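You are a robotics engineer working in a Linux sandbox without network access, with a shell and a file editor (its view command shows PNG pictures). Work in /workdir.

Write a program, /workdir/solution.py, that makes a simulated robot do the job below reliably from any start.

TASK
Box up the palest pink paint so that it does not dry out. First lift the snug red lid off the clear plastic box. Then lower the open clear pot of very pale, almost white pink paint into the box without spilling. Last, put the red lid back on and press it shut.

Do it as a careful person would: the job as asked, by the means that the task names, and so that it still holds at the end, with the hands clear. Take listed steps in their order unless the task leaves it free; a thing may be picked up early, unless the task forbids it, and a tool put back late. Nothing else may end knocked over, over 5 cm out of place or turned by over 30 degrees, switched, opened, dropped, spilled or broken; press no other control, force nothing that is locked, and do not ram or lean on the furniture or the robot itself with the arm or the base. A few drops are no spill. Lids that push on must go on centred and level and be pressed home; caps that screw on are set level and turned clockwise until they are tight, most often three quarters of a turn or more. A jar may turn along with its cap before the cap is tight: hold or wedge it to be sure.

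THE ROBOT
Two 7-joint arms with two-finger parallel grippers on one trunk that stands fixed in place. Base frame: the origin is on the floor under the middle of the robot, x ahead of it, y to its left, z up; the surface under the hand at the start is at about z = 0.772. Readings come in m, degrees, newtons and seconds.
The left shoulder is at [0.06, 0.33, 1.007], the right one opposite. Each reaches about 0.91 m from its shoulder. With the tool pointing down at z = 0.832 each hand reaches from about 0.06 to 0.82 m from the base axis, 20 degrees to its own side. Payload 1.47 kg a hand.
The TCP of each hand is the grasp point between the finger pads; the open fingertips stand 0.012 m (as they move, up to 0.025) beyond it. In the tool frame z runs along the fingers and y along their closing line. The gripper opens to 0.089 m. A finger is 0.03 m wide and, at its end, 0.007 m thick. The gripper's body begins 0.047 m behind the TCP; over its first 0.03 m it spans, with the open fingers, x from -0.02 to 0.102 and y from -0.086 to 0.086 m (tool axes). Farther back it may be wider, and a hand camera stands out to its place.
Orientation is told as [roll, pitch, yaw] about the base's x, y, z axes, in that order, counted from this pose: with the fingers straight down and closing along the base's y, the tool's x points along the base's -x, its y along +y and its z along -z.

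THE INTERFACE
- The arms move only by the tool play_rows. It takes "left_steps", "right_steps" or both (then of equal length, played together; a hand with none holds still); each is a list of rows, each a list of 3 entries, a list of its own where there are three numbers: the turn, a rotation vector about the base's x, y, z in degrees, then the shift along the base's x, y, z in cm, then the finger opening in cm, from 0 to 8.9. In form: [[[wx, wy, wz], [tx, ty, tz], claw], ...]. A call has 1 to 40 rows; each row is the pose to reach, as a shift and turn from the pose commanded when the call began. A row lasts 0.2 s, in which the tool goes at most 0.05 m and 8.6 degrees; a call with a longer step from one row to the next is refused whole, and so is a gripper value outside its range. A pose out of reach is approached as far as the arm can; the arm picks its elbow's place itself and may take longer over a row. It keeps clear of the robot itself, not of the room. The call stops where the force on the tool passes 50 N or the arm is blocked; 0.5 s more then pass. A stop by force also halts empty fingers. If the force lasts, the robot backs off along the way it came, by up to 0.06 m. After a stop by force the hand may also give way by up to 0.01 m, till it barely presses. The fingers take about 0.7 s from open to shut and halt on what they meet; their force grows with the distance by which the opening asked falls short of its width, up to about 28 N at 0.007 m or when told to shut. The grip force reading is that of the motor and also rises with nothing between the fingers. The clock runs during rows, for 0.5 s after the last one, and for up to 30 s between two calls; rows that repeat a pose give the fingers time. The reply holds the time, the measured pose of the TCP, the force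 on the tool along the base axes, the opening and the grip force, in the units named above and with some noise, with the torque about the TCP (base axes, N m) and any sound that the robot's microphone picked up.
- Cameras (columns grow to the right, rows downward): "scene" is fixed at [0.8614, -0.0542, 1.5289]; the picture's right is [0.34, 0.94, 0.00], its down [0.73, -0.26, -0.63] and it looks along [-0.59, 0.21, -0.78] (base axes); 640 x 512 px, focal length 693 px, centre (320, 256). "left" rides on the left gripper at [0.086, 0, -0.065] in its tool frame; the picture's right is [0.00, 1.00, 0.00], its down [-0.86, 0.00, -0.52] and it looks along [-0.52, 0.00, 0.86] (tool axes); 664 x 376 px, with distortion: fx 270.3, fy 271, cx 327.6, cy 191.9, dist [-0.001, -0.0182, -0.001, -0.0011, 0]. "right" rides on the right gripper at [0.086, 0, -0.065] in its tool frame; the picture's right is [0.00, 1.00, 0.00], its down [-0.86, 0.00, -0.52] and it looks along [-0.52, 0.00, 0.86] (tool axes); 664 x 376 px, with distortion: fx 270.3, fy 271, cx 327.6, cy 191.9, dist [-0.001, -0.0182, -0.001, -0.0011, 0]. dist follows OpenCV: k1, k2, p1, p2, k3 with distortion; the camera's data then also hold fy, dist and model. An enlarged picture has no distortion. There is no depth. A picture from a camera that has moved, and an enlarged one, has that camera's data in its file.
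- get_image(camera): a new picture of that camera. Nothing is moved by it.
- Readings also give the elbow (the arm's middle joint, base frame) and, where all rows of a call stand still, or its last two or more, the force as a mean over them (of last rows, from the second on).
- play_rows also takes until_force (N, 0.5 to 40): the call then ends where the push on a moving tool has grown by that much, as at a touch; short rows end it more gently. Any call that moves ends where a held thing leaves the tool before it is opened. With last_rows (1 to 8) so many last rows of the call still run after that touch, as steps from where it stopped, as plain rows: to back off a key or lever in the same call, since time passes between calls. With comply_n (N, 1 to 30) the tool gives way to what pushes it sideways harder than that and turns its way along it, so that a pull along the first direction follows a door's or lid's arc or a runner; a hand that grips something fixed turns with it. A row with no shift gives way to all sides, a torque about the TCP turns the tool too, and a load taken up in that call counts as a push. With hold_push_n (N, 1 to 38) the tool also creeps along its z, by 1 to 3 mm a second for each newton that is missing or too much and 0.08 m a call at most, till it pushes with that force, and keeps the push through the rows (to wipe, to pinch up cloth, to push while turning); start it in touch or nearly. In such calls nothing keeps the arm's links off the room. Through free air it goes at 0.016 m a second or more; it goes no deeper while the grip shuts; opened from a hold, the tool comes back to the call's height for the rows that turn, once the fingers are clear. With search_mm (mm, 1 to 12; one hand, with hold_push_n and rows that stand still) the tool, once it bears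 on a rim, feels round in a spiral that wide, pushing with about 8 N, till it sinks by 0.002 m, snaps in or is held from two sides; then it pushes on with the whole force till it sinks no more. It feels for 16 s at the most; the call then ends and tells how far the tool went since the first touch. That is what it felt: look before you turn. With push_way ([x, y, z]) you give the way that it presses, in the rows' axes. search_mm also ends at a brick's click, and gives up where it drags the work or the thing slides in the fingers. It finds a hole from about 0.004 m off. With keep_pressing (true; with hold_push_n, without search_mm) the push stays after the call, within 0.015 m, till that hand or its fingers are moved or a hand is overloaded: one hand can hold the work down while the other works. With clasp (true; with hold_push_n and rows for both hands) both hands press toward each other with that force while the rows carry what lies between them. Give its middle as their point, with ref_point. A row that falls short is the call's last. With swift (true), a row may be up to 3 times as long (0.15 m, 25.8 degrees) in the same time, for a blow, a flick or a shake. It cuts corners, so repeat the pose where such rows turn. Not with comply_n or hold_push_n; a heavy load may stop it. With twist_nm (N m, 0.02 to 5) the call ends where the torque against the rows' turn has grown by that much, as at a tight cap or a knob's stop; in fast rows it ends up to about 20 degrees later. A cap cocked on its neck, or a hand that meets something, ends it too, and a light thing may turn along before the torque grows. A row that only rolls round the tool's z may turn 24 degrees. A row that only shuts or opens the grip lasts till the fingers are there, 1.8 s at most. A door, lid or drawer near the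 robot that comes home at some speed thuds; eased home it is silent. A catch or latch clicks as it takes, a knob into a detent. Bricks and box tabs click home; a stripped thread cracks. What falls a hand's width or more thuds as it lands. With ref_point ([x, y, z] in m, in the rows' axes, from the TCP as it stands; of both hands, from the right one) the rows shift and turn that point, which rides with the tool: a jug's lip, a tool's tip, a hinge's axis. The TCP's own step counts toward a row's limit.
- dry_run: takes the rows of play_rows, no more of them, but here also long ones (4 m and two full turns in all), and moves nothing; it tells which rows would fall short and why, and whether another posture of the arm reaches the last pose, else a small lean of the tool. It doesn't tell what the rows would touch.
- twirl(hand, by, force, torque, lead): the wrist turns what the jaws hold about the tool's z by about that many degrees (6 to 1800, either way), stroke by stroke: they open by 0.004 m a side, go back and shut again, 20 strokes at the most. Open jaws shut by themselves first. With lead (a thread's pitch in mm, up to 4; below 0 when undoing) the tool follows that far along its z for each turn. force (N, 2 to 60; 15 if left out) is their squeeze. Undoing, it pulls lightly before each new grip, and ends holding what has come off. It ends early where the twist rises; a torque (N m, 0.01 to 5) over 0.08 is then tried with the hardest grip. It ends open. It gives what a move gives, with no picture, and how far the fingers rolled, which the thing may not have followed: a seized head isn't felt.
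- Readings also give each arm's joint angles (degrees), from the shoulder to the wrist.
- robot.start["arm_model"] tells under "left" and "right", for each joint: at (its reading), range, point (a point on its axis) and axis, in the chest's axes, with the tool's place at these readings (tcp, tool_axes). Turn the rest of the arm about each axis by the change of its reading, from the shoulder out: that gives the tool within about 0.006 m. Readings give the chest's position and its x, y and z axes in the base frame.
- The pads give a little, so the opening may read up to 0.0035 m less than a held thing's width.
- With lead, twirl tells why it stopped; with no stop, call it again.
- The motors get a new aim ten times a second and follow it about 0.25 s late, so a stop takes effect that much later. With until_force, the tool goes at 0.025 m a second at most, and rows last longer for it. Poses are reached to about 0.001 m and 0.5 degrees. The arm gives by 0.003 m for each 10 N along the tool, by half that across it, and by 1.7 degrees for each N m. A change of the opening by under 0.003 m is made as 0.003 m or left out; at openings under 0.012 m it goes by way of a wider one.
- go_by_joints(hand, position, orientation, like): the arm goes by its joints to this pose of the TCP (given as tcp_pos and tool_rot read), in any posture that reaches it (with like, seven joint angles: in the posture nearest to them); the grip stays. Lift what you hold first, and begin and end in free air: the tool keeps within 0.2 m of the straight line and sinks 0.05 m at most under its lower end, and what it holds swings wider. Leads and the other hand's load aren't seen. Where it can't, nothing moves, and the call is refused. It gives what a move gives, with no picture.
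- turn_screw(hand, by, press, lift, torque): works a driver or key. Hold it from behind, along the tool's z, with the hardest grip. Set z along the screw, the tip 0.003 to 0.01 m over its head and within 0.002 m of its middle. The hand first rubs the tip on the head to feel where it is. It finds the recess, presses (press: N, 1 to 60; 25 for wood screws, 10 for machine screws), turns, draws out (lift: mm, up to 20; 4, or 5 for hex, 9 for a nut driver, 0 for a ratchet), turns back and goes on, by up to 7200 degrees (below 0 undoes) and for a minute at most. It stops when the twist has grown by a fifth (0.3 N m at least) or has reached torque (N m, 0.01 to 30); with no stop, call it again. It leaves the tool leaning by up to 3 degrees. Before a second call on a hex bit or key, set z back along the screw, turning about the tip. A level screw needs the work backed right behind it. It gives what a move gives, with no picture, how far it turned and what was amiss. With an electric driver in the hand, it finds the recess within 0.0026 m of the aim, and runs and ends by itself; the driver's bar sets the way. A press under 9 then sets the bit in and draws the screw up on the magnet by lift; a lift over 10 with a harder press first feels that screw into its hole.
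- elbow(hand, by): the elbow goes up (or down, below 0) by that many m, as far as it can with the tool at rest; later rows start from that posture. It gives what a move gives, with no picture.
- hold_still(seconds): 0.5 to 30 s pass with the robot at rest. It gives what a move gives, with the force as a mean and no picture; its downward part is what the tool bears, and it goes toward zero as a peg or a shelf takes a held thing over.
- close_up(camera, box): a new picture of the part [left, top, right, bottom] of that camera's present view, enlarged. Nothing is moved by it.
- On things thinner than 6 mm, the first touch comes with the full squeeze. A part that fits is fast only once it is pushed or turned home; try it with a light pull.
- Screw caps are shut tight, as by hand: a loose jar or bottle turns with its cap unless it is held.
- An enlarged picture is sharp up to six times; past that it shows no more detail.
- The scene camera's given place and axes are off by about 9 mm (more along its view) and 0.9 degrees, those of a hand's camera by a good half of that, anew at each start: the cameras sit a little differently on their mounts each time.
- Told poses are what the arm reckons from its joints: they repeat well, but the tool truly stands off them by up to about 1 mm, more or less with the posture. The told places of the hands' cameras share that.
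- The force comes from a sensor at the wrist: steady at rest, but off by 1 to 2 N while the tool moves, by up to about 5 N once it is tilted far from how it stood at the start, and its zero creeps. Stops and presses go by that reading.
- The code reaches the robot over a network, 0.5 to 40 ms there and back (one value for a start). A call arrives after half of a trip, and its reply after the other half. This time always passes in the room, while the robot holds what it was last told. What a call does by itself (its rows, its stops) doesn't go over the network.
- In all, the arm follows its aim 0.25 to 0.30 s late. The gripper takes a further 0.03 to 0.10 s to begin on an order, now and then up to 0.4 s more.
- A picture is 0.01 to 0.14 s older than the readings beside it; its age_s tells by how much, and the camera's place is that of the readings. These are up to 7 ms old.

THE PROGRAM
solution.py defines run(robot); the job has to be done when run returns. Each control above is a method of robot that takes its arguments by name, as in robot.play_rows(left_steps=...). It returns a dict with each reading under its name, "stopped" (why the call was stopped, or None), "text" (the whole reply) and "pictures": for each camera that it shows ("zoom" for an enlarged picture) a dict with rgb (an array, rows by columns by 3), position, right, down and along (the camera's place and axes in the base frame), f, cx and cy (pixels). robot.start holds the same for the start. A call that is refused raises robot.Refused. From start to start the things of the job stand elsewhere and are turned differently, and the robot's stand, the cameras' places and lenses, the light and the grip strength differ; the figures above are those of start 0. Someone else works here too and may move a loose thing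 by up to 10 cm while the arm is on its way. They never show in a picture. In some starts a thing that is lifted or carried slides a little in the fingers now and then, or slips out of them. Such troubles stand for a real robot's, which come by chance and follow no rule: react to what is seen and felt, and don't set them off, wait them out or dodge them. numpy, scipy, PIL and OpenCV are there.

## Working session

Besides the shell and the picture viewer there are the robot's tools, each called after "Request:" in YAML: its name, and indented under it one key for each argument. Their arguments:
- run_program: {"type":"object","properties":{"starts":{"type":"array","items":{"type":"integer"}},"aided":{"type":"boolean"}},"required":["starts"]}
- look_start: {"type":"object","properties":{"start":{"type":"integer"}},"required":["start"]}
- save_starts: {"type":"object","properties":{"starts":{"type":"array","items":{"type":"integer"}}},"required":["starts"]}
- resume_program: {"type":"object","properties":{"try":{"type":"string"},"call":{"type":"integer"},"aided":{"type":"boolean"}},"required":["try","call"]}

Start 0 reads:
time_s: 0.0
left_tcp_pos: [0.4021, 0.2292, 1.0842]
left_tool_rot: [0.0, 0.0, 0.0]
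left_ft_force: [0.0, 0.0, 0.0]
left_wrist_torque: [0.0, 0.0, 0.0]
left_gripper_width: 0.0889
left_grasp_force: 0.0
left_joint angles: [77.7, -36.9, -43.4, 119.3, -24.4, 89.4, -139.0]
left_elbow: [0.0641, 0.4801, 1.2641]
right_tcp_pos: [0.4514, -0.102, 1.0505]
right_tool_rot: [0.0, 0.0, 0.0]
right_ft_force: [0.0, 0.0, 0.0]
right_wrist_torque: [0.0, 0.0, 0.0]
right_gripper_width: 0.0889
right_grasp_force: 0.1
right_joint angles: [29.3, -5.1, 0.9, 108.9, 0.1, 76.3, -149.8]
right_elbow: [0.0819, -0.3169, 1.3041]
chest position: [-0.0, -0.0001, 1.007]
chest axes: [[1.0, -0.0002, 0.0], [0.0002, 1.0, 0.0], [0.0, 0.0, 1.0]]
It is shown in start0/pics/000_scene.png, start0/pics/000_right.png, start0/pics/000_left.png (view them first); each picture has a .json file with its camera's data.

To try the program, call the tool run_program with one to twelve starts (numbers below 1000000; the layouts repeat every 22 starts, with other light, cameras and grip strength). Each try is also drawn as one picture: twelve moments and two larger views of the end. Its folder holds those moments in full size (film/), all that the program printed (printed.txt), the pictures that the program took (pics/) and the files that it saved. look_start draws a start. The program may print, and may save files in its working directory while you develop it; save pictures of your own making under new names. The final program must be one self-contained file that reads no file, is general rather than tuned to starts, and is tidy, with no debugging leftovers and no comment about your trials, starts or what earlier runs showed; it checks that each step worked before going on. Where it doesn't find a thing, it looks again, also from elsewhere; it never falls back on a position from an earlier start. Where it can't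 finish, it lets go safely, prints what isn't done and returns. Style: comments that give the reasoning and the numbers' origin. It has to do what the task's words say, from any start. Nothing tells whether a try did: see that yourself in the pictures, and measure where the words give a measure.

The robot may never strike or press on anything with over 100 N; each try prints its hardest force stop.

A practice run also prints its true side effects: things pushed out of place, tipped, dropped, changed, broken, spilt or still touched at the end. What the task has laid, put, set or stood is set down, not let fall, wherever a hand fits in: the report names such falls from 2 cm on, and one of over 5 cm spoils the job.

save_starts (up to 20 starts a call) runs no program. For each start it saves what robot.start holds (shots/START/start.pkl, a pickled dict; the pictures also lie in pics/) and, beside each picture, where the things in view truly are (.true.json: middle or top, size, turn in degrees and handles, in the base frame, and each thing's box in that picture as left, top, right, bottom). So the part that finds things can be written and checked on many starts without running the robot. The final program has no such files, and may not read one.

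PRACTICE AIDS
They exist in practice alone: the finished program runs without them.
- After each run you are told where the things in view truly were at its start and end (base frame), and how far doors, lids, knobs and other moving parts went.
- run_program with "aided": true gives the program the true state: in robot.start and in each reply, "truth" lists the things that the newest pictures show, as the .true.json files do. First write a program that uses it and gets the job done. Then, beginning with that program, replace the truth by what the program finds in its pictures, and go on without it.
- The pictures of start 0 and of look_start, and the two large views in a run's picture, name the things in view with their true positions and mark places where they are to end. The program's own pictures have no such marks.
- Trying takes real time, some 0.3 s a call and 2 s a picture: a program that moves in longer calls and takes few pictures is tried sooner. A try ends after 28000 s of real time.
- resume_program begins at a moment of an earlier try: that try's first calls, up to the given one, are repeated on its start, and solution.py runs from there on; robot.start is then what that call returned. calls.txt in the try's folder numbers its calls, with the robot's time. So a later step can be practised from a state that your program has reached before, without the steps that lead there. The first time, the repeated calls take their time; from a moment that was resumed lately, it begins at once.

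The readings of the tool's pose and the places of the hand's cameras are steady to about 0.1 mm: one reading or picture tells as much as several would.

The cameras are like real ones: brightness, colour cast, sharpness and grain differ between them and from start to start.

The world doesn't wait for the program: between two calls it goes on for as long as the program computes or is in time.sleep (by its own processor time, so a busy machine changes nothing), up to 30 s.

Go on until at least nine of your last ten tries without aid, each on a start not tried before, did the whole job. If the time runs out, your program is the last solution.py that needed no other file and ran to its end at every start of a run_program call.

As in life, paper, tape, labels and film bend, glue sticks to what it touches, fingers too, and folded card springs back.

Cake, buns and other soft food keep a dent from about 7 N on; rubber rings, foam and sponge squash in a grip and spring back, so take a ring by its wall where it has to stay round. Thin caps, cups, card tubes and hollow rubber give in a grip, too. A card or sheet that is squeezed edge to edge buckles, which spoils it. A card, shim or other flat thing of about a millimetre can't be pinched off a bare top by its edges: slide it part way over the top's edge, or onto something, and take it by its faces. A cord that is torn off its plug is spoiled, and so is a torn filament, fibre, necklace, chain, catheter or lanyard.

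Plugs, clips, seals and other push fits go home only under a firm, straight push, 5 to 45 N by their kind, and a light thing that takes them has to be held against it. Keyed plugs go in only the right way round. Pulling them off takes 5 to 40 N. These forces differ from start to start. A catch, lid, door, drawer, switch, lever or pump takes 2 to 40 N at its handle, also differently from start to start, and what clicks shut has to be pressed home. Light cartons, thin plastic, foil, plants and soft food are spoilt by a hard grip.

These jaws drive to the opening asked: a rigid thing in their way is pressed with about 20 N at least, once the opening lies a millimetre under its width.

```bash
cd /workdir; ls -laR . | head -60; cat start0/pics/*.json; nproc; free -g; python3 -V
```

```text
.:
total 16
drwxr-xr-x  4 agent agent 4096 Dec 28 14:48 .
drwxr-xr-x 22 root  root  4096 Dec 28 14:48 ..
drwxr-xr-x  2 agent agent 4096 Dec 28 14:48 pics
drwxr-xr-x  3 agent agent 4096 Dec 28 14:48 start0

./pics:
total 8
drwxr-xr-x 2 agent agent 4096 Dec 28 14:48 .
drwxr-xr-x 4 agent agent 4096 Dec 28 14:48 ..

./start0:
total 12
drwxr-xr-x 3 agent agent 4096 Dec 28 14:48 .
drwxr-xr-x 4 agent agent 4096 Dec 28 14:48 ..
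drwxr-xr-x 2 agent agent 4096 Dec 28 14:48 pics

./start0/pics:
total 1228
drwxr-xr-x 2 agent agent   4096 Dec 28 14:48 .
drwxr-xr-x 3 agent agent   4096 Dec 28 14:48 ..
-rw-r--r-- 1 agent agent    275 Jan  1  1970 000_left.json
-rw-r--r-- 1 agent agent 371498 Jan  1  1970 000_left.png
-rw-r--r-- 1 agent agent    275 Jan  1  1970 000_right.json
-rw-r--r-- 1 agent agent 328826 Jan  1  1970 000_right.png
-rw-r--r-- 1 agent agent    197 Jan  1  1970 000_scene.json
-rw-r--r-- 1 agent agent 530580 Jan  1  1970 000_scene.png
{"position": [0.3161, 0.2299, 1.1481], "right": [-0.0001, 1.0, 0.0015], "down": [0.8557, -0.0007, 0.5174], "along": [0.5174, 0.0014, -0.8557], "f": 270.3, "cx": 327.6, "cy": 191.9, "fy": 271.0, "dist": [-0.001, -0.0182, -0.001, -0.0011, 0], "model": "radial", "age_s": 0.035}{"position": [0.3664, -0.1018, 1.1156], "right": [0.0007, 1.0, 0.0013], "down": [0.8557, -0.0013, 0.5175], "along": [0.5175, 0.0007, -0.8557], "f": 270.3, "cx": 327.6, "cy": 191.9, "fy": 271.0, "dist": [-0.001, -0.0182, -0.001, -0.0011, 0], "model": "radial", "age_s": 0.019}{"position": [0.8614, -0.0542, 1.5289], "right": [0.3398, 0.9405, 0.0], "down": [0.7312, -0.2642, -0.629], "along": [-0.5916, 0.2137, -0.7774], "f": 693.4, "cx": 320.0, "cy": 256.0, "age_s": 0.065}2
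               total        used        free      shared  buff/cache   available
Mem:               3           0           3           0           0           3
Swap:              0           0           0
Python 3.13.15
```

View /workdir/start0/pics/000_scene.png

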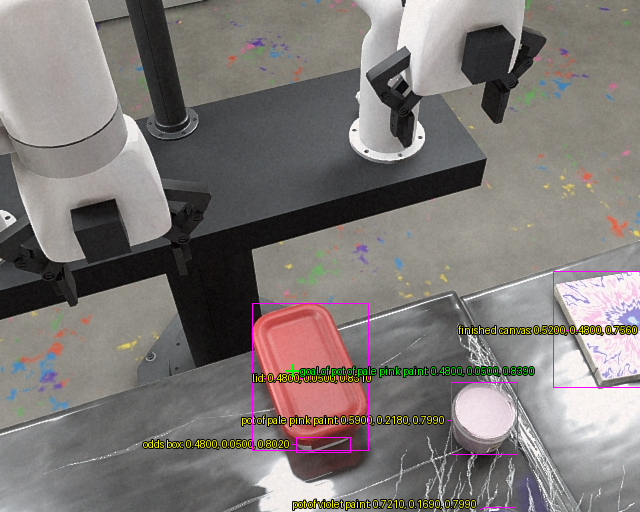

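View /workdir/start0/pics/000_right.png

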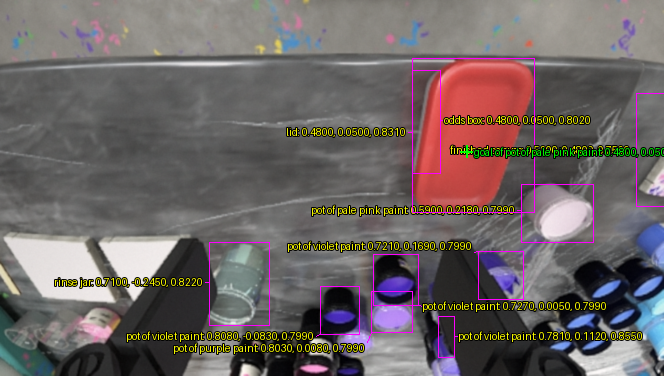

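View /workdir/start0/pics/000_left.png

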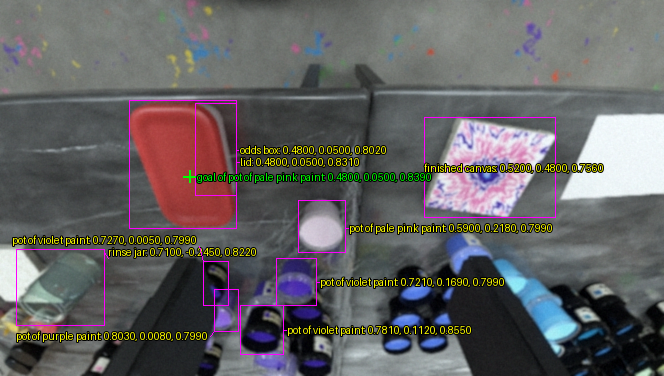

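Request:
save_starts:
  starts: [0,1,2,3,4,5,6,7,8,9,10,11,12,13,14,15,16,17,18,19]

```text
shots/0: start.pkl, pics/000_scene.true.json, pics/000_right.true.json, pics/000_left.true.json
shots/1: start.pkl, pics/000_scene.true.json, pics/000_right.true.json, pics/000_left.true.json
shots/2: start.pkl, pics/000_scene.true.json, pics/000_right.true.json, pics/000_left.true.json
shots/3: start.pkl, pics/000_scene.true.json, pics/000_right.true.json, pics/000_left.true.json
shots/4: start.pkl, pics/000_scene.true.json, pics/000_right.true.json, pics/000_left.true.json
shots/5: start.pkl, pics/000_scene.true.json, pics/000_right.true.json, pics/000_left.true.json
shots/6: start.pkl, pics/000_scene.true.json, pics/000_right.true.json, pics/000_left.true.json
shots/7: start.pkl, pics/000_scene.true.json, pics/000_right.true.json, pics/000_left.true.json
shots/8: start.pkl, pics/000_scene.true.json, pics/000_right.true.json, pics/000_left.true.json
shots/9: start.pkl, pics/000_scene.true.json, pics/000_right.true.json, pics/000_left.true.json
shots/10: start.pkl, pics/000_scene.true.json, pics/000_right.true.json, pics/000_left.true.json
shots/11: start.pkl, pics/000_scene.true.json, pics/000_right.true.json, pics/000_left.true.json
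shots/12: start.pkl, pics/000_scene.true.json, pics/000_right.true.json, pics/000_left.true.json
shots/13: start.pkl, pics/000_scene.true.json, pics/000_right.true.json, pics/000_left.true.json
shots/14: start.pkl, pics/000_scene.true.json, pics/000_right.true.json, pics/000_left.true.json
shots/15: start.pkl, pics/000_scene.true.json, pics/000_right.true.json, pics/000_left.true.json
shots/16: start.pkl, pics/000_scene.true.json, pics/000_right.true.json, pics/000_left.true.json
shots/17: start.pkl, pics/000_scene.true.json, pics/000_right.true.json, pics/000_left.true.json
shots/18: start.pkl, pics/000_scene.true.json, pics/000_right.true.json, pics/000_left.true.json
shots/19: start.pkl, pics/000_scene.true.json, pics/000_right.true.json, pics/000_left.true.json
```

Request:
save_starts:
  starts: [20,21,22,23,24,25,26,27,28,29,30,31,32,33,34,35,36,37,38,39]

```text
shots/20: start.pkl, pics/000_scene.true.json, pics/000_right.true.json, pics/000_left.true.json
shots/21: start.pkl, pics/000_scene.true.json, pics/000_right.true.json, pics/000_left.true.json
shots/22: start.pkl, pics/000_scene.true.json, pics/000_right.true.json, pics/000_left.true.json
shots/23: start.pkl, pics/000_scene.true.json, pics/000_right.true.json, pics/000_left.true.json
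shots/24: start.pkl, pics/000_scene.true.json, pics/000_right.true.json, pics/000_left.true.json
shots/25: start.pkl, pics/000_scene.true.json, pics/000_right.true.json, pics/000_left.true.json
shots/26: start.pkl, pics/000_scene.true.json, pics/000_right.true.json, pics/000_left.true.json
shots/27: start.pkl, pics/000_scene.true.json, pics/000_right.true.json, pics/000_left.true.json
shots/28: start.pkl, pics/000_scene.true.json, pics/000_right.true.json, pics/000_left.true.json
shots/29: start.pkl, pics/000_scene.true.json, pics/000_right.true.json, pics/000_left.true.json
shots/30: start.pkl, pics/000_scene.true.json, pics/000_right.true.json, pics/000_left.true.json
shots/31: start.pkl, pics/000_scene.true.json, pics/000_right.true.json, pics/000_left.true.json
shots/32: start.pkl, pics/000_scene.true.json, pics/000_right.true.json, pics/000_left.true.json
shots/33: start.pkl, pics/000_scene.true.json, pics/000_right.true.json, pics/000_left.true.json
shots/34: start.pkl, pics/000_scene.true.json, pics/000_right.true.json, pics/000_left.true.json
shots/35: start.pkl, pics/000_scene.true.json, pics/000_right.true.json, pics/000_left.true.json
shots/36: start.pkl, pics/000_scene.true.json, pics/000_right.true.json, pics/000_left.true.json
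shots/37: start.pkl, pics/000_scene.true.json, pics/000_right.true.json, pics/000_left.true.json
shots/38: start.pkl, pics/000_scene.true.json, pics/000_right.true.json, pics/000_left.true.json
shots/39: start.pkl, pics/000_scene.true.json, pics/000_right.true.json, pics/000_left.true.json
```

```bash
cd /workdir; ls shots/0 shots/0/pics; cat shots/0/pics/000_right.true.json; echo; python3 -c "
import pickle
d=pickle.load(open('shots/0/start.pkl','rb'))
for k,v in d.items():
    if k=='pictures':
        for c,p in v.items(): print(c,{a:(b if a!='rgb' else b.shape) for a,b in p.items()})
    else: print(k,v)
"
```

```text
shots/0:
pics
start.pkl

shots/0/pics:
000_left.json
000_left.png
000_left.true.json
000_right.json
000_right.png
000_right.true.json
000_scene.json
000_scene.png
000_scene.true.json
{"time_s": 0.0, "things": [{"name": "odds box", "centre": [0.48, 0.05, 0.802], "size": [0.162, 0.09, 0.061], "yaw": 0.0, "tilt": 0, "foot_top_z": [0.772, 0.833], "box": [412, 70, 440, 173]}, {"name": "pot of pale pink paint", "centre": [0.59, 0.218, 0.799], "size": [0.068, 0.068, 0.054], "yaw": 125.0, "tilt": 0, "foot_top_z": [0.772, 0.826], "box": [521, 184, 593, 242]}, {"name": "lid", "centre": [0.48, 0.05, 0.831], "size": [0.17, 0.098, 0.017], "yaw": 0.0, "tilt": 0, "foot_top_z": [0.823, 0.84], "box": [412, 58, 534, 212]}, {"name": "rinse jar", "centre": [0.71, -0.245, 0.822], "size": [0.08, 0.08, 0.1], "yaw": -90.0, "tilt": 0, "foot_top_z": [0.772, 0.872], "box": [209, 242, 269, 325]}, {"name": "pot of violet paint", "centre": [0.727, 0.005, 0.799], "size": [0.068, 0.068, 0.054], "yaw": -143.0, "tilt": 0, "foot_top_z": [0.772, 0.826], "box": [373, 254, 418, 305]}, {"name": "finished canvas", "centre": [0.52, 0.48, 0.756], "size": [0.15, 0.15, 0.017], "yaw": -99.0, "tilt":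 0, "foot_top_z": [0.748, 0.765], "box": [636, 93, 707, 206]}, {"name": "pot of violet paint", "centre": [0.721, 0.169, 0.799], "size": [0.068, 0.068, 0.054], "yaw": -139.0, "tilt": 0, "foot_top_z": [0.772, 0.826], "box": [478, 251, 523, 299]}, {"name": "pot of violet paint", "centre": [0.808, -0.083, 0.799], "size": [0.068, 0.068, 0.054], "yaw": 28.0, "tilt": 0, "foot_top_z": [0.772, 0.826], "box": [320, 286, 359, 334]}, {"name": "pot of violet paint", "centre": [0.781, 0.112, 0.855], "size": [0.068, 0.068, 0.054], "yaw": -121.0, "tilt": 0, "foot_top_z": [0.828, 0.882], "box": [438, 316, 454, 357]}, {"name": "pot of purple paint", "centre": [0.803, 0.008, 0.799], "size": [0.068, 0.068, 0.054], "yaw": -141.0, "tilt": 0, "foot_top_z": [0.772, 0.826], "box": [371, 291, 412, 332]}]}
stopped None
text time_s: 0.0
left_tcp_pos: [0.4021, 0.2292, 1.0842]
left_tool_rot: [0.0, 0.0, 0.0]
left_ft_force: [0.0, 0.0, 0.0]
left_wrist_torque: [0.0, 0.0, 0.0]
left_gripper_width: 0.0889
left_grasp_force: 0.0
left_joint angles: [77.7, -36.9, -43.4, 119.3, -24.4, 89.4, -139.0]
left_elbow: [0.0641, 0.4801, 1.2641]
right_tcp_pos: [0.4514, -0.102, 1.0505]
right_tool_rot: [0.0, 0.0, 0.0]
right_ft_force: [0.0, 0.0, 0.0]
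right_wrist_torque: [0.0, 0.0, 0.0]
right_gripper_width: 0.0889
right_grasp_force: 0.1
right_joint angles: [29.3, -5.1, 0.9, 108.9, 0.1, 76.3, -149.8]
right_elbow: [0.0819, -0.3169, 1.3041]
chest position: [-0.0, -0.0001, 1.007]
chest axes: [[1.0, -0.0002, 0.0], [0.0002, 1.0, 0.0], [0.0, 0.0, 1.0]]
time_s 0.0
left_tcp_pos [0.4021, 0.2292, 1.0842]
left_tool_rot [0.0, 0.0, 0.0]
left_ft_force [0.0, 0.0, 0.0]
left_wrist_torque [0.0, 0.0, 0.0]
left_gripper_width 0.0889
left_grasp_force 0.0
left_joint angles [77.7, -36.9, -43.4, 119.3, -24.4, 89.4, -139.0]
left_elbow [0.0641, 0.4801, 1.2641]
right_tcp_pos [0.4514, -0.102, 1.0505]
right_tool_rot [0.0, 0.0, 0.0]
right_ft_force [0.0, 0.0, 0.0]
right_wrist_torque [0.0, 0.0, 0.0]
right_gripper_width 0.0889
right_grasp_force 0.1
right_joint angles [29.3, -5.1, 0.9, 108.9, 0.1, 76.3, -149.8]
right_elbow [0.0819, -0.3169, 1.3041]
chest position [-0.0, -0.0001, 1.007]
chest axes [[1.0, -0.0002, 0.0], [0.0002, 1.0, 0.0], [0.0, 0.0, 1.0]]
scene {'position': array([ 0.8614, -0.0542,  1.5289]), 'right': array([0.3398, 0.9405, 0.    ]), 'down': array([ 0.7312, -0.2642, -0.629 ]), 'along': array([-0.5916,  0.2137, -0.7774]), 'f': 693.4, 'cx': 320.0, 'cy': 256.0, 'age_s': 0.065, 'rgb': (512, 640, 3)}
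right {'position': array([ 0.3664, -0.1018,  1.1156]), 'right': array([7.0e-04, 1.0e+00, 1.3e-03]), 'down': array([ 0.8557, -0.0013,  0.5175]), 'along': array([ 5.175e-01,  7.000e-04, -8.557e-01]), 'f': 270.3, 'cx': 327.6, 'cy': 191.9, 'fy': 271.0, 'dist': array([-0.001 , -0.0182, -0.001 , -0.0011,  0.    ]), 'model': 'radial', 'age_s': 0.019, 'rgb': (376, 664, 3)}
left {'position': array([0.3161, 0.2299, 1.1481]), 'right': array([-1.0e-04,  1.0e+00,  1.5e-03]), 'down': array([ 8.557e-01, -7.000e-04,  5.174e-01]), 'along': array([ 0.5174,  0.0014, -0.8557]), 'f': 270.3, 'cx': 327.6, 'cy': 191.9, 'fy': 271.0, 'dist': array([-0.001 , -0.0182, -0.001 , -0.0011,  0.    ]), 'model': 'radial', 'age_s': 0.035, 'rgb': (376, 664, 3)}
arm_model {'left': {'at': [77.72, -36.9, -43.41, 119.32, -24.35, 89.35, -139.03], 'range': [[-175.0, 175.0], [-116.0, 118.0], [-175.0, 175.0], [-3.0, 181.0], [-175.0, 175.0], [-95.0, 178.0], [-175.0, 175.0]], 'point': [[0.06, 0.33, 0.0], [0.06, 0.33, 0.0], [0.0226, 0.5019, 0.2343], [0.0643, 0.4798, 0.2572], [0.3447, 0.2791, 0.3239], [0.3447, 0.2791, 0.3239], [0.4021, 0.2294, 0.227]], 'axis': [[0.0, 0.0, -1.0], [0.9771, 0.2126, 0.0], [0.1277, -0.5867, -0.7997], [0.593, 0.6915, -0.4126], [-0.7557, 0.6548, 0.0113], [0.6548, 0.7558, -0.0003], [0.0001, 0.0003, 1.0]], 'slides': [False, False, False, False, False, False, False], 'tcp': [0.4021, 0.2293, 0.0772], 'tool_axes': [[-1.0, -0.001, 0.0001], [-0.001, 1.0, -0.0003], [-0.0001, -0.0003, -1.0]]}, 'right': {'at': [29.26, -5.15, 0.94, 108.91, 0.08, 76.25, -149.84], 'range': [[-175.0, 175.0], [-116.0, 118.0], [-175.0, 175.0], [-3.0, 181.0], [-175.0, 175.0], [-95.0, 178.0], [-175.0, 175.0]], 'point': [[0.06, -0.33, 0.0], [0.06, -0.33, 0.0], [0.0371, -0.3429, 0.2918], [0.0822, -0.3165, 0.2965], [0.3857, -0.14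, 0.2903], [0.3857, -0.14, 0.2903], [0.4514, -0.1018, 0.1933]], 'axis': [[0.0, 0.0, 1.0], [-0.4887, 0.8725, 0.0], [-0.0783, -0.0439, 0.996], [-0.5029, 0.8643, -0.0015], [0.8397, 0.4882, -0.2379], [-0.5027, 0.8645, -0.0002], [-0.0001, -0.0003, -1.0]], 'slides': [False, False, False, False, False, False, False], 'tcp': [0.4514, -0.1018, 0.0435], 'tool_axes': [[-1.0, -0.0003, 0.0001], [-0.0003, 1.0, -0.0003], [-0.0001, -0.0003, -1.0]]}}
```

```bash
cd /workdir; cat > summ.py <<'E'
import pickle,json,sys
import numpy as np
for s in range(0,40):
    d=pickle.load(open(f'shots/{s}/start.pkl','rb'))
    th={}
    for c in ['scene','left','right']:
        for t in json.load(open(f'shots/{s}/pics/000_{c}.true.json'))['things']:
            th.setdefault((t['name'],tuple(t['centre'])),[t,''])[1]+=c[0]
    print('==',s,'L',d['left_tcp_pos'],d['left_tool_rot'],'R',d['right_tcp_pos'],d['right_tool_rot'],'sc',d['scene']['position'],d['chest position'])
    for (n,c),(t,v) in th.items():
        if s<22 or n in('lid','odds box','pot of pale pink paint'):
            if n in('lid','odds box','pot of pale pink paint') or 'pink' in n: print('   ',n,c,t['size'],t['yaw'],t['foot_top_z'],v)
    if s<22: print('      others:',[(n.replace('pot of ',''),c[:2]) for (n,c) in th if not(n in('lid','odds box') or 'pink' in n)])
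E
python3 summ.py
```

```text
Traceback (most recent call last):
  File "/workdir/summ.py", line 9, in <module>
    print('==',s,'L',d['left_tcp_pos'],d['left_tool_rot'],'R',d['right_tcp_pos'],d['right_tool_rot'],'sc',d['scene']['position'],d['chest position'])
                                                                                                          ~^^^^^^^^^
KeyError: 'scene'
```

```bash
cd /workdir; cat > mont.py <<'E'
import pickle,sys,cv2,numpy as np
def row(s):
    d=pickle.load(open(f'shots/{s}/start.pkl','rb'))
    ims=[cv2.resize(d['scene']['rgb'],(470,376)),d['right']['rgb'],d['left']['rgb']]
    im=np.hstack(ims).copy()
    cv2.putText(im,str(s),(5,30),0,1,(255,255,0),2)
    return im
for k in range(0,24,4):
    cv2.imwrite(f'/tmp/m{k}.png',np.vstack([row(s) for s in range(k,k+4)])[:,:,::-1])
E
python3 mont.py
```

```text
Traceback (most recent call last):
  File "/workdir/mont.py", line 9, in <module>
    cv2.imwrite(f'/tmp/m{k}.png',np.vstack([row(s) for s in range(k,k+4)])[:,:,::-1])
                                            ~~~^^^
  File "/workdir/mont.py", line 4, in row
    ims=[cv2.resize(d['scene']['rgb'],(470,376)),d['right']['rgb'],d['left']['rgb']]
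                    ~^^^^^^^^^
KeyError: 'scene'
```

View /tmp/m0.png

```text
The path /tmp/m0.png does not exist. Please provide a valid path.
```

```bash
cd /workdir; sed -i "s/d\['scene'\]/d['pictures']['scene']/; s/d\['right'\]/d['pictures']['right']/; s/d\['left'\]/d['pictures']['left']/" summ.py mont.py; python3 summ.py; python3 mont.py
```

```text
== 0 L [0.4021, 0.2292, 1.0842] [0.0, 0.0, 0.0] R [0.4514, -0.102, 1.0505] [0.0, 0.0, 0.0] sc [ 0.8614 -0.0542  1.5289] [-0.0, -0.0001, 1.007]
    odds box (0.48, 0.05, 0.802) [0.162, 0.09, 0.061] 0.0 [0.772, 0.833] slr
    pot of pale pink paint (0.59, 0.218, 0.799) [0.068, 0.068, 0.054] 125.0 [0.772, 0.826] slr
    lid (0.48, 0.05, 0.831) [0.17, 0.098, 0.017] 0.0 [0.823, 0.84] slr
      others: [('rinse jar', (0.71, -0.245)), ('violet paint', (0.727, 0.005)), ('finished canvas', (0.52, 0.48)), ('violet paint', (0.721, 0.169)), ('violet paint', (0.808, -0.083)), ('violet paint', (0.781, 0.112)), ('purple paint', (0.803, 0.008))]
== 1 L [0.4374, 0.1509, 1.0438] [0.0, 0.0, 0.0] R [0.4069, -0.2205, 1.06] [0.0, 0.0, -0.1] sc [ 0.8882 -0.4766  1.4553] [-0.0, -0.0001, 1.0068]
    odds box (0.53, -0.05, 0.802) [0.162, 0.09, 0.061] 0.0 [0.772, 0.833] slr
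    pot of pale pink paint (0.661, -0.171, 0.799) [0.068, 0.068, 0.054] -147.0 [0.772, 0.826] slr
    lid (0.53, -0.05, 0.831) [0.17, 0.098, 0.017] 0.0 [0.823, 0.84] slr
      others: [('finished canvas', (0.57, 0.38)), ('violet paint', (0.771, 0.069)), ('rinse jar', (0.76, -0.345))]
== 2 L [0.4424, 0.1362, 1.0602] [0.0, 0.0, 0.0] R [0.4285, -0.2505, 1.1173] [0.0, 0.0, -0.1] sc [ 1.0093 -0.1359  1.4879] [-0.0001, 0.0001, 1.0069]
    odds box (0.53, -0.05, 0.802) [0.162, 0.09, 0.061] 0.0 [0.772, 0.833] slr
    pot of pale pink paint (0.679, -0.132, 0.799) [0.068, 0.068, 0.054] 1.0 [0.772, 0.826] slr
    lid (0.53, -0.05, 0.831) [0.17, 0.098, 0.017] 0.0 [0.823, 0.84] slr
      others: [('finished canvas', (0.57, 0.38)), ('violet paint', (0.771, 0.069))]
== 3 L [0.3543, 0.1672, 1.1355] [0.1, -0.1, 0.0] R [0.3541, -0.1676, 1.1024] [0.0, 0.0, 0.0] sc [0.7361 0.4987 1.4331] [-0.0, -0.0001, 1.0069]
    odds box (0.58, 0.0, 0.802) [0.162, 0.09, 0.061] 0.0 [0.772, 0.833] slr
    pot of pale pink paint (0.635, -0.114, 0.799) [0.068, 0.068, 0.054] -95.0 [0.772, 0.826] slr
    lid (0.58, 0.0, 0.831) [0.17, 0.098, 0.017] 0.0 [0.823, 0.84] slr
      others: []
== 4 L [0.4044, 0.2252, 1.0737] [0.0, -0.1, 0.0] R [0.3731, -0.1185, 1.1083] [0.0, 0.0, 0.0] sc [0.6362 0.513  1.4886] [0.0, -0.0, 1.0069]
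    odds box (0.58, 0.0, 0.802) [0.162, 0.09, 0.061] 0.0 [0.772, 0.833] slr
    pot of pale pink paint (0.67, 0.111, 0.799) [0.068, 0.068, 0.054] 0.0 [0.772, 0.826] slr
    lid (0.58, 0.0, 0.831) [0.17, 0.098, 0.017] 0.0 [0.823, 0.84] slr
      others: [('finished canvas', (0.62, 0.43))]
== 5 L [0.3674, 0.1354, 1.0874] [0.0, 0.0, 0.0] R [0.3657, -0.1383, 1.1275] [0.0, 0.1, 0.0] sc [ 0.9028 -0.0425  1.5516] [-0.0002, -0.0001, 1.0071]
    odds box (0.53, 0.0, 0.802) [0.162, 0.09, 0.061] 0.0 [0.772, 0.833] slr
    pot of pale pink paint (0.67, -0.013, 0.799) [0.068, 0.068, 0.054] 1.0 [0.772, 0.826] slr
    lid (0.53, 0.0, 0.831) [0.17, 0.098, 0.017] 0.0 [0.823, 0.84] slr
      others: []
== 6 L [0.3797, 0.0958, 1.1076] [0.0, 0.0, -0.1] R [0.3641, -0.1443, 1.15] [0.0, -0.1, 0.1] sc [ 0.2961 -0.5174  1.4309] [-0.0001, 0.0002, 1.0071]
    odds box (0.48, -0.05, 0.802) [0.162, 0.09, 0.061] 0.0 [0.772, 0.833] slr
    pot of pale pink paint (0.558, 0.06, 0.799) [0.068, 0.068, 0.054] 139.0 [0.772, 0.826] slr
    lid (0.48, -0.05, 0.831) [0.17, 0.098, 0.017] 0.0 [0.823, 0.84] slr
      others: []
== 7 L [0.4155, 0.2048, 1.0662] [-0.1, -0.1, 0.1] R [0.373, -0.12, 1.0967] [0.0, 0.0, 0.0] sc [ 0.6237 -0.5133  1.3314] [-0.0001, -0.0001, 1.0073]
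    odds box (0.48, 0.0, 0.802) [0.162, 0.09, 0.061] 0.0 [0.772, 0.833] slr
    pot of pale pink paint (0.573, 0.203, 0.799) [0.068, 0.068, 0.054] -14.0 [0.772, 0.826] slr
    lid (0.48, 0.0, 0.831) [0.17, 0.098, 0.017] 0.0 [0.823, 0.84] slr
      others: [('finished canvas', (0.52, 0.43)), ('violet paint', (0.721, 0.119)), ('violet paint', (0.781, 0.062))]
== 8 L [0.3465, 0.1822, 1.1365] [0.0, 0.0, -0.1] R [0.3711, -0.1261, 1.1487] [0.0, 0.0, 0.0] sc [0.9982 0.0712 1.3739] [-0.0, 0.0, 1.0068]
    odds box (0.48, 0.0, 0.802) [0.162, 0.09, 0.061] 0.0 [0.772, 0.833] slr
    pot of pale pink paint (0.573, 0.15, 0.799) [0.068, 0.068, 0.054] -51.0 [0.772, 0.826] slr
    lid (0.48, 0.0, 0.831) [0.17, 0.098, 0.017] 0.0 [0.823, 0.84] slr
      others: []
== 9 L [0.3657, 0.1399, 1.101] [0.0, 0.0, 0.0] R [0.378, -0.1022, 1.1398] [0.0, 0.0, -0.1] sc [0.99   0.0574 1.3021] [0.0001, -0.0001, 1.0071]
    odds box (0.48, 0.0, 0.802) [0.162, 0.09, 0.061] 0.0 [0.772, 0.833] slr
    pot of pale pink paint (0.521, 0.14, 0.799) [0.068, 0.068, 0.054] 106.0 [0.772, 0.826] slr
    lid (0.48, 0.0, 0.831) [0.17, 0.098, 0.017] 0.0 [0.823, 0.84] slr
      others: []
== 10 L [0.3534, 0.1692, 1.1446] [0.0, 0.0, 0.0] R [0.372, -0.1233, 1.0919] [0.0, 0.0, -0.1] sc [1.0617 0.6076 1.5999] [-0.0001, 0.0001, 1.0068]
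    odds box (0.48, 0.0, 0.802) [0.162, 0.09, 0.061] 0.0 [0.772, 0.833] slr
    pot of pale pink paint (0.584, 0.161, 0.799) [0.068, 0.068, 0.054] -112.0 [0.772, 0.826] slr
    lid (0.48, 0.0, 0.831) [0.17, 0.098, 0.017] 0.0 [0.823, 0.84] slr
      others: []
== 11 L [0.4102, 0.2149, 1.0681] [0.1, -0.1, -0.1] R [0.3755, -0.1135, 1.0674] [0.2, 0.0, -0.1] sc [0.8872 0.0306 1.4506] [-0.0002, 0.0, 1.0068]
    odds box (0.48, 0.0, 0.802) [0.162, 0.09, 0.061] 0.0 [0.772, 0.833] slr
    pot of pale pink paint (0.517, 0.15, 0.799) [0.068, 0.068, 0.054] 34.0 [0.772, 0.826] slr
    lid (0.48, 0.0, 0.831) [0.17, 0.098, 0.017] 0.0 [0.823, 0.84] slr
      others: [('finished canvas', (0.52, 0.43)), ('violet paint', (0.721, 0.119))]
== 12 L [0.3639, 0.1448, 1.1335] [0.0, 0.0, 0.1] R [0.3666, -0.1376, 1.1221] [0.1, 0.0, 0.0] sc [0.8347 0.3701 1.5501] [0.0002, 0.0001, 1.0069]
    odds box (0.58, 0.0, 0.802) [0.162, 0.09, 0.061] 0.0 [0.772, 0.833] slr
    pot of pale pink paint (0.713, 0.162, 0.799) [0.068, 0.068, 0.054] -23.0 [0.772, 0.826] slr
    lid (0.58, 0.0, 0.831) [0.17, 0.098, 0.017] 0.0 [0.823, 0.84] slr
      others: []
== 13 L [0.4198, 0.1948, 1.0775] [0.0, 0.0, 0.0] R [0.3574, -0.1598, 1.1306] [0.1, 0.0, -0.1] sc [0.9993 0.043  1.3867] [-0.0001, -0.0001, 1.0072]
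    odds box (0.53, -0.05, 0.802) [0.162, 0.09, 0.061] 0.0 [0.772, 0.833] slr
    pot of pale pink paint (0.561, 0.062, 0.799) [0.068, 0.068, 0.054] -92.0 [0.772, 0.826] slr
    lid (0.53, -0.05, 0.831) [0.17, 0.098, 0.017] 0.0 [0.823, 0.84] slr
      others: [('finished canvas', (0.57, 0.38))]
== 14 L [0.4351, 0.2288, 1.0693] [0.1, 0.1, 0.1] R [0.4436, -0.1299, 1.0495] [-0.1, 0.0, 0.1] sc [0.128  0.3591 1.5396] [-0.0, 0.0, 1.0072]
    odds box (0.53, 0.05, 0.802) [0.162, 0.09, 0.061] 0.0 [0.772, 0.833] slr
    pot of pale pink paint (0.635, -0.057, 0.799) [0.068, 0.068, 0.054] 77.0 [0.772, 0.826] slr
    lid (0.53, 0.05, 0.831) [0.17, 0.098, 0.017] 0.0 [0.823, 0.84] slr
      others: [('rinse jar', (0.76, -0.245)), ('finished canvas', (0.57, 0.48)), ('violet paint', (0.771, 0.169)), ('violet paint', (0.777, 0.005))]
== 15 L [0.336, 0.2011, 1.1243] [0.1, 0.1, 0.0] R [0.3672, -0.1361, 1.0891] [-0.1, 0.1, 0.0] sc [ 0.8718 -0.0199  1.454 ] [0.0001, -0.0, 1.0071]
    odds box (0.48, 0.0, 0.802) [0.162, 0.09, 0.061] 0.0 [0.772, 0.833] slr
    pot of pale pink paint (0.507, 0.123, 0.799) [0.068, 0.068, 0.054] 113.0 [0.772, 0.826] slr
    lid (0.48, 0.0, 0.831) [0.17, 0.098, 0.017] 0.0 [0.823, 0.84] slr
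      others: []
== 16 L [0.3611, 0.1495, 1.0911] [0.0, 0.1, -0.2] R [0.3447, -0.1866, 1.1029] [-0.1, 0.0, -0.1] sc [1.048  0.2017 1.3524] [-0.0, 0.0001, 1.0069]
    odds box (0.53, -0.05, 0.802) [0.162, 0.09, 0.061] 0.0 [0.772, 0.833] slr
    pot of pale pink paint (0.669, 0.058, 0.799) [0.068, 0.068, 0.054] 93.0 [0.772, 0.826] slr
    lid (0.53, -0.05, 0.831) [0.17, 0.098, 0.017] 0.0 [0.823, 0.84] slr
      others: []
== 17 L [0.373, 0.1194, 1.1088] [0.0, 0.0, 0.0] R [0.3417, -0.1911, 1.1459] [0.0, 0.0, 0.0] sc [ 0.9824 -0.1094  1.482 ] [-0.0002, 0.0001, 1.0071]
    odds box (0.53, -0.05, 0.802) [0.162, 0.09, 0.061] 0.0 [0.772, 0.833] slr
    pot of pale pink paint (0.651, 0.071, 0.799) [0.068, 0.068, 0.054] -121.0 [0.772, 0.826] slr
    lid (0.53, -0.05, 0.831) [0.17, 0.098, 0.017] 0.0 [0.823, 0.84] slr
      others: []
== 18 L [0.3395, 0.1955, 1.1194] [0.0, -0.1, 0.0] R [0.3653, -0.1401, 1.091] [0.1, 0.0, 0.0] sc [ 1.045  -0.0779  1.3148] [-0.0, -0.0, 1.007]
    odds box (0.48, 0.0, 0.802) [0.162, 0.09, 0.061] 0.0 [0.772, 0.833] slr
    pot of pale pink paint (0.59, 0.168, 0.799) [0.068, 0.068, 0.054] -154.0 [0.772, 0.826] slr
    lid (0.48, 0.0, 0.831) [0.17, 0.098, 0.017] 0.0 [0.823, 0.84] slr
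      others: []
== 19 L [0.4114, 0.2118, 1.0903] [0.0, 0.0, 0.0] R [0.379, -0.0965, 1.0824] [0.0, 0.1, 0.0] sc [0.8747 0.3135 1.503 ] [-0.0, 0.0001, 1.0069]
    odds box (0.53, 0.0, 0.802) [0.162, 0.09, 0.061] 0.0 [0.772, 0.833] slr
    pot of pale pink paint (0.648, 0.149, 0.799) [0.068, 0.068, 0.054] 69.0 [0.772, 0.826] slr
    lid (0.53, 0.0, 0.831) [0.17, 0.098, 0.017] 0.0 [0.823, 0.84] slr
      others: [('finished canvas', (0.57, 0.43))]
== 20 L [0.4111, 0.2138, 1.0769] [0.1, -0.1, 0.0] R [0.3612, -0.1497, 1.0841] [-0.1, 0.1, 0.1] sc [ 0.743  -0.4212  1.5365] [0.0001, 0.0001, 1.0071]
    odds box (0.58, 0.05, 0.802) [0.162, 0.09, 0.061] 0.0 [0.772, 0.833] slr
    pot of pale pink paint (0.723, -0.071, 0.799) [0.068, 0.068, 0.054] -159.0 [0.772, 0.826] slr
    lid (0.58, 0.05, 0.831) [0.17, 0.098, 0.017] 0.0 [0.823, 0.84] slr
      others: []
== 21 L [0.3652, 0.141, 1.1135] [0.0, 0.0, -0.1] R [0.4256, -0.1822, 1.0669] [0.0, 0.0, 0.0] sc [ 0.8729 -0.1195  1.5134] [0.0001, 0.0002, 1.007]
    odds box (0.53, -0.05, 0.802) [0.162, 0.09, 0.061] 0.0 [0.772, 0.833] slr
    pot of pale pink paint (0.596, 0.081, 0.799) [0.068, 0.068, 0.054] -16.0 [0.772, 0.826] slr
    lid (0.53, -0.05, 0.831) [0.17, 0.098, 0.017] 0.0 [0.823, 0.84] slr
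      others: []
== 22 L [0.375, 0.2706, 1.1007] [-0.1, 0.0, 0.0] R [0.3715, -0.1225, 1.1086] [-0.1, 0.2, 0.0] sc [ 0.9393 -0.0446  1.4662] [-0.0001, -0.0002, 1.007]
    odds box (0.48, 0.05, 0.802) [0.162, 0.09, 0.061] 0.0 [0.772, 0.833] slr
    pot of pale pink paint (0.59, 0.218, 0.799) [0.068, 0.068, 0.054] 125.0 [0.772, 0.826] slr
    lid (0.48, 0.05, 0.831) [0.17, 0.098, 0.017] 0.0 [0.823, 0.84] slr
== 23 L [0.3708, 0.1264, 1.0933] [0.0, 0.0, 0.0] R [0.4085, -0.2176, 1.0687] [0.0, 0.0, 0.0] sc [ 1.1139 -0.1303  1.3996] [0.0001, 0.0001, 1.0071]
    odds box (0.53, -0.05, 0.802) [0.162, 0.09, 0.061] 0.0 [0.772, 0.833] slr
    pot of pale pink paint (0.661, -0.171, 0.799) [0.068, 0.068, 0.054] -147.0 [0.772, 0.826] slr
    lid (0.53, -0.05, 0.831) [0.17, 0.098, 0.017] 0.0 [0.823, 0.84] slr
== 24 L [0.3822, 0.0858, 1.1202] [0.0, 0.0, 0.0] R [0.4218, -0.2505, 1.0558] [0.0, 0.0, -0.1] sc [ 0.8479 -0.5175  1.4288] [0.0, 0.0, 1.0069]
    odds box (0.53, -0.05, 0.802) [0.162, 0.09, 0.061] 0.0 [0.772, 0.833] slr
    pot of pale pink paint (0.679, -0.132, 0.799) [0.068, 0.068, 0.054] 1.0 [0.772, 0.826] slr
    lid (0.53, -0.05, 0.831) [0.17, 0.098, 0.017] 0.0 [0.823, 0.84] slr
== 25 L [0.3652, 0.1403, 1.1304] [0.0, 0.0, 0.0] R [0.3532, -0.1685, 1.1008] [0.0, -0.1, 0.0] sc [1.0729 0.2559 1.8263] [-0.0, -0.0001, 1.0072]
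    odds box (0.58, 0.0, 0.802) [0.162, 0.09, 0.061] 0.0 [0.772, 0.833] slr
    pot of pale pink paint (0.635, -0.114, 0.799) [0.068, 0.068, 0.054] -95.0 [0.772, 0.826] slr
    lid (0.58, 0.0, 0.831) [0.17, 0.098, 0.017] 0.0 [0.823, 0.84] slr
== 26 L [0.4298, 0.1715, 1.0677] [0.0, 0.0, 0.0] R [0.3618, -0.1485, 1.1285] [0.0, 0.0, 0.0] sc [ 1.0249 -0.5216  1.7359] [0.0001, -0.0001, 1.0071]
    odds box (0.58, 0.0, 0.802) [0.162, 0.09, 0.061] 0.0 [0.772, 0.833] slr
    pot of pale pink paint (0.67, 0.111, 0.799) [0.068, 0.068, 0.054] 0.0 [0.772, 0.826] slr
    lid (0.58, 0.0, 0.831) [0.17, 0.098, 0.017] 0.0 [0.823, 0.84] slr
== 27 L [0.4364, 0.1555, 1.0617] [0.0, 0.0, 0.1] R [0.4207, -0.1935, 1.0552] [0.0, -0.1, -0.1] sc [1.0131 0.2616 1.358 ] [0.0, 0.0, 1.0069]
    odds box (0.53, 0.0, 0.802) [0.162, 0.09, 0.061] 0.0 [0.772, 0.833] slr
    pot of pale pink paint (0.67, -0.013, 0.799) [0.068, 0.068, 0.054] 1.0 [0.772, 0.826] slr
    lid (0.53, 0.0, 0.831) [0.17, 0.098, 0.017] 0.0 [0.823, 0.84] slr
== 28 L [0.3713, 0.1264, 1.0809] [-0.2, -0.3, 0.1] R [0.3408, -0.1917, 1.1226] [-0.2, 0.1, 0.0] sc [ 0.9186 -0.0158  1.4483] [-0.0002, 0.0002, 1.0069]
    odds box (0.48, -0.05, 0.802) [0.162, 0.09, 0.061] 0.0 [0.772, 0.833] slr
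    pot of pale pink paint (0.558, 0.06, 0.799) [0.068, 0.068, 0.054] 139.0 [0.772, 0.826] slr
    lid (0.48, -0.05, 0.831) [0.17, 0.098, 0.017] 0.0 [0.823, 0.84] slr
== 29 L [0.4111, 0.2147, 1.0574] [0.1, -0.1, 0.1] R [0.358, -0.1582, 1.1123] [0.0, 0.0, 0.0] sc [ 0.7    -0.4648  1.3991] [-0.0, 0.0, 1.007]
    odds box (0.48, 0.0, 0.802) [0.162, 0.09, 0.061] 0.0 [0.772, 0.833] slr
    pot of pale pink paint (0.573, 0.203, 0.799) [0.068, 0.068, 0.054] -14.0 [0.772, 0.826] slr
    lid (0.48, 0.0, 0.831) [0.17, 0.098, 0.017] 0.0 [0.823, 0.84] slr
== 30 L [0.4155, 0.2043, 1.0524] [0.0, 0.0, 0.0] R [0.3766, -0.1079, 1.0746] [0.1, 0.0, 0.0] sc [0.8357 0.3374 1.458 ] [0.0, -0.0001, 1.0069]
    odds box (0.48, 0.0, 0.802) [0.162, 0.09, 0.061] 0.0 [0.772, 0.833] slr
    pot of pale pink paint (0.573, 0.15, 0.799) [0.068, 0.068, 0.054] -51.0 [0.772, 0.826] slr
    lid (0.48, 0.0, 0.831) [0.17, 0.098, 0.017] 0.0 [0.823, 0.84] slr
== 31 L [0.3327, 0.2067, 1.1339] [-0.1, 0.0, 0.0] R [0.425, -0.1835, 1.0565] [0.1, -0.1, 0.0] sc [0.6637 0.4559 1.4413] [0.0001, -0.0, 1.0067]
    odds box (0.48, 0.0, 0.802) [0.162, 0.09, 0.061] 0.0 [0.772, 0.833] slr
    pot of pale pink paint (0.521, 0.14, 0.799) [0.068, 0.068, 0.054] 106.0 [0.772, 0.826] slr
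    lid (0.48, 0.0, 0.831) [0.17, 0.098, 0.017] 0.0 [0.823, 0.84] slr
== 32 L [0.4183, 0.1978, 1.0762] [0.0, -0.1, 0.0] R [0.3548, -0.1653, 1.1139] [0.1, 0.0, 0.1] sc [ 0.8465 -0.1585  1.5241] [0.0001, -0.0, 1.007]
    odds box (0.48, 0.0, 0.802) [0.162, 0.09, 0.061] 0.0 [0.772, 0.833] slr
    pot of pale pink paint (0.584, 0.161, 0.799) [0.068, 0.068, 0.054] -112.0 [0.772, 0.826] slr
    lid (0.48, 0.0, 0.831) [0.17, 0.098, 0.017] 0.0 [0.823, 0.84] slr
== 33 L [0.3448, 0.1855, 1.1462] [0.0, 0.0, 0.1] R [0.3617, -0.1502, 1.1167] [0.0, 0.0, 0.0] sc [ 0.8106 -0.1799  1.4831] [0.0001, -0.0, 1.007]
    odds box (0.48, 0.0, 0.802) [0.162, 0.09, 0.061] 0.0 [0.772, 0.833] slr
    pot of pale pink paint (0.517, 0.15, 0.799) [0.068, 0.068, 0.054] 34.0 [0.772, 0.826] slr
    lid (0.48, 0.0, 0.831) [0.17, 0.098, 0.017] 0.0 [0.823, 0.84] slr
== 34 L [0.4246, 0.1843, 1.0626] [-0.2, -0.1, 0.0] R [0.3631, -0.1465, 1.1012] [0.0, 0.0, 0.0] sc [ 1.0058 -0.3506  1.376 ] [-0.0001, -0.0002, 1.0071]
    odds box (0.58, 0.0, 0.802) [0.162, 0.09, 0.061] 0.0 [0.772, 0.833] slr
    pot of pale pink paint (0.713, 0.162, 0.799) [0.068, 0.068, 0.054] -23.0 [0.772, 0.826] slr
    lid (0.58, 0.0, 0.831) [0.17, 0.098, 0.017] 0.0 [0.823, 0.84] slr
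== 35 L [0.3795, 0.0967, 1.0796] [0.0, 0.0, 0.0] R [0.4196, -0.1957, 1.0836] [0.0, 0.0, 0.0] sc [ 1.006  -0.0513  1.342 ] [0.0001, 0.0, 1.007]
    odds box (0.53, -0.05, 0.802) [0.162, 0.09, 0.061] 0.0 [0.772, 0.833] slr
    pot of pale pink paint (0.561, 0.062, 0.799) [0.068, 0.068, 0.054] -92.0 [0.772, 0.826] slr
    lid (0.53, -0.05, 0.831) [0.17, 0.098, 0.017] 0.0 [0.823, 0.84] slr
== 36 L [0.3587, 0.1576, 1.1233] [0.0, 0.1, 0.0] R [0.4295, -0.1728, 1.056] [0.0, -0.1, 0.0] sc [ 0.7062 -0.372   1.539 ] [0.0002, -0.0001, 1.0071]
    odds box (0.53, 0.05, 0.802) [0.162, 0.09, 0.061] 0.0 [0.772, 0.833] slr
    pot of pale pink paint (0.635, -0.057, 0.799) [0.068, 0.068, 0.054] 77.0 [0.772, 0.826] slr
    lid (0.53, 0.05, 0.831) [0.17, 0.098, 0.017] 0.0 [0.823, 0.84] slr
== 37 L [0.4032, 0.2265, 1.056] [0.1, 0.0, -0.1] R [0.3761, -0.1106, 1.0813] [0.0, 0.0, 0.0] sc [1.0359 0.3961 1.7176] [0.0001, 0.0001, 1.007]
    odds box (0.48, 0.0, 0.802) [0.162, 0.09, 0.061] 0.0 [0.772, 0.833] slr
    pot of pale pink paint (0.507, 0.123, 0.799) [0.068, 0.068, 0.054] 113.0 [0.772, 0.826] slr
    lid (0.48, 0.0, 0.831) [0.17, 0.098, 0.017] 0.0 [0.823, 0.84] slr
== 38 L [0.3773, 0.1049, 1.1219] [0.0, 0.0, 0.0] R [0.3508, -0.1743, 1.1493] [0.0, 0.0, 0.0] sc [ 0.7555 -0.3825  1.5369] [-0.0, 0.0, 1.007]
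    odds box (0.53, -0.05, 0.802) [0.162, 0.09, 0.061] 0.0 [0.772, 0.833] slr
    pot of pale pink paint (0.669, 0.058, 0.799) [0.068, 0.068, 0.054] 93.0 [0.772, 0.826] slr
    lid (0.53, -0.05, 0.831) [0.17, 0.098, 0.017] 0.0 [0.823, 0.84] slr
== 39 L [0.3705, 0.1275, 1.1307] [0.0, 0.0, 0.0] R [0.3526, -0.1706, 1.1511] [0.1, -0.1, 0.0] sc [ 0.8634 -0.3719  1.4595] [0.0001, 0.0001, 1.0068]
    odds box (0.53, -0.05, 0.802) [0.162, 0.09, 0.061] 0.0 [0.772, 0.833] slr
    pot of pale pink paint (0.651, 0.071, 0.799) [0.068, 0.068, 0.054] -121.0 [0.772, 0.826] slr
    lid (0.53, -0.05, 0.831) [0.17, 0.098, 0.017] 0.0 [0.823, 0.84] slr
```

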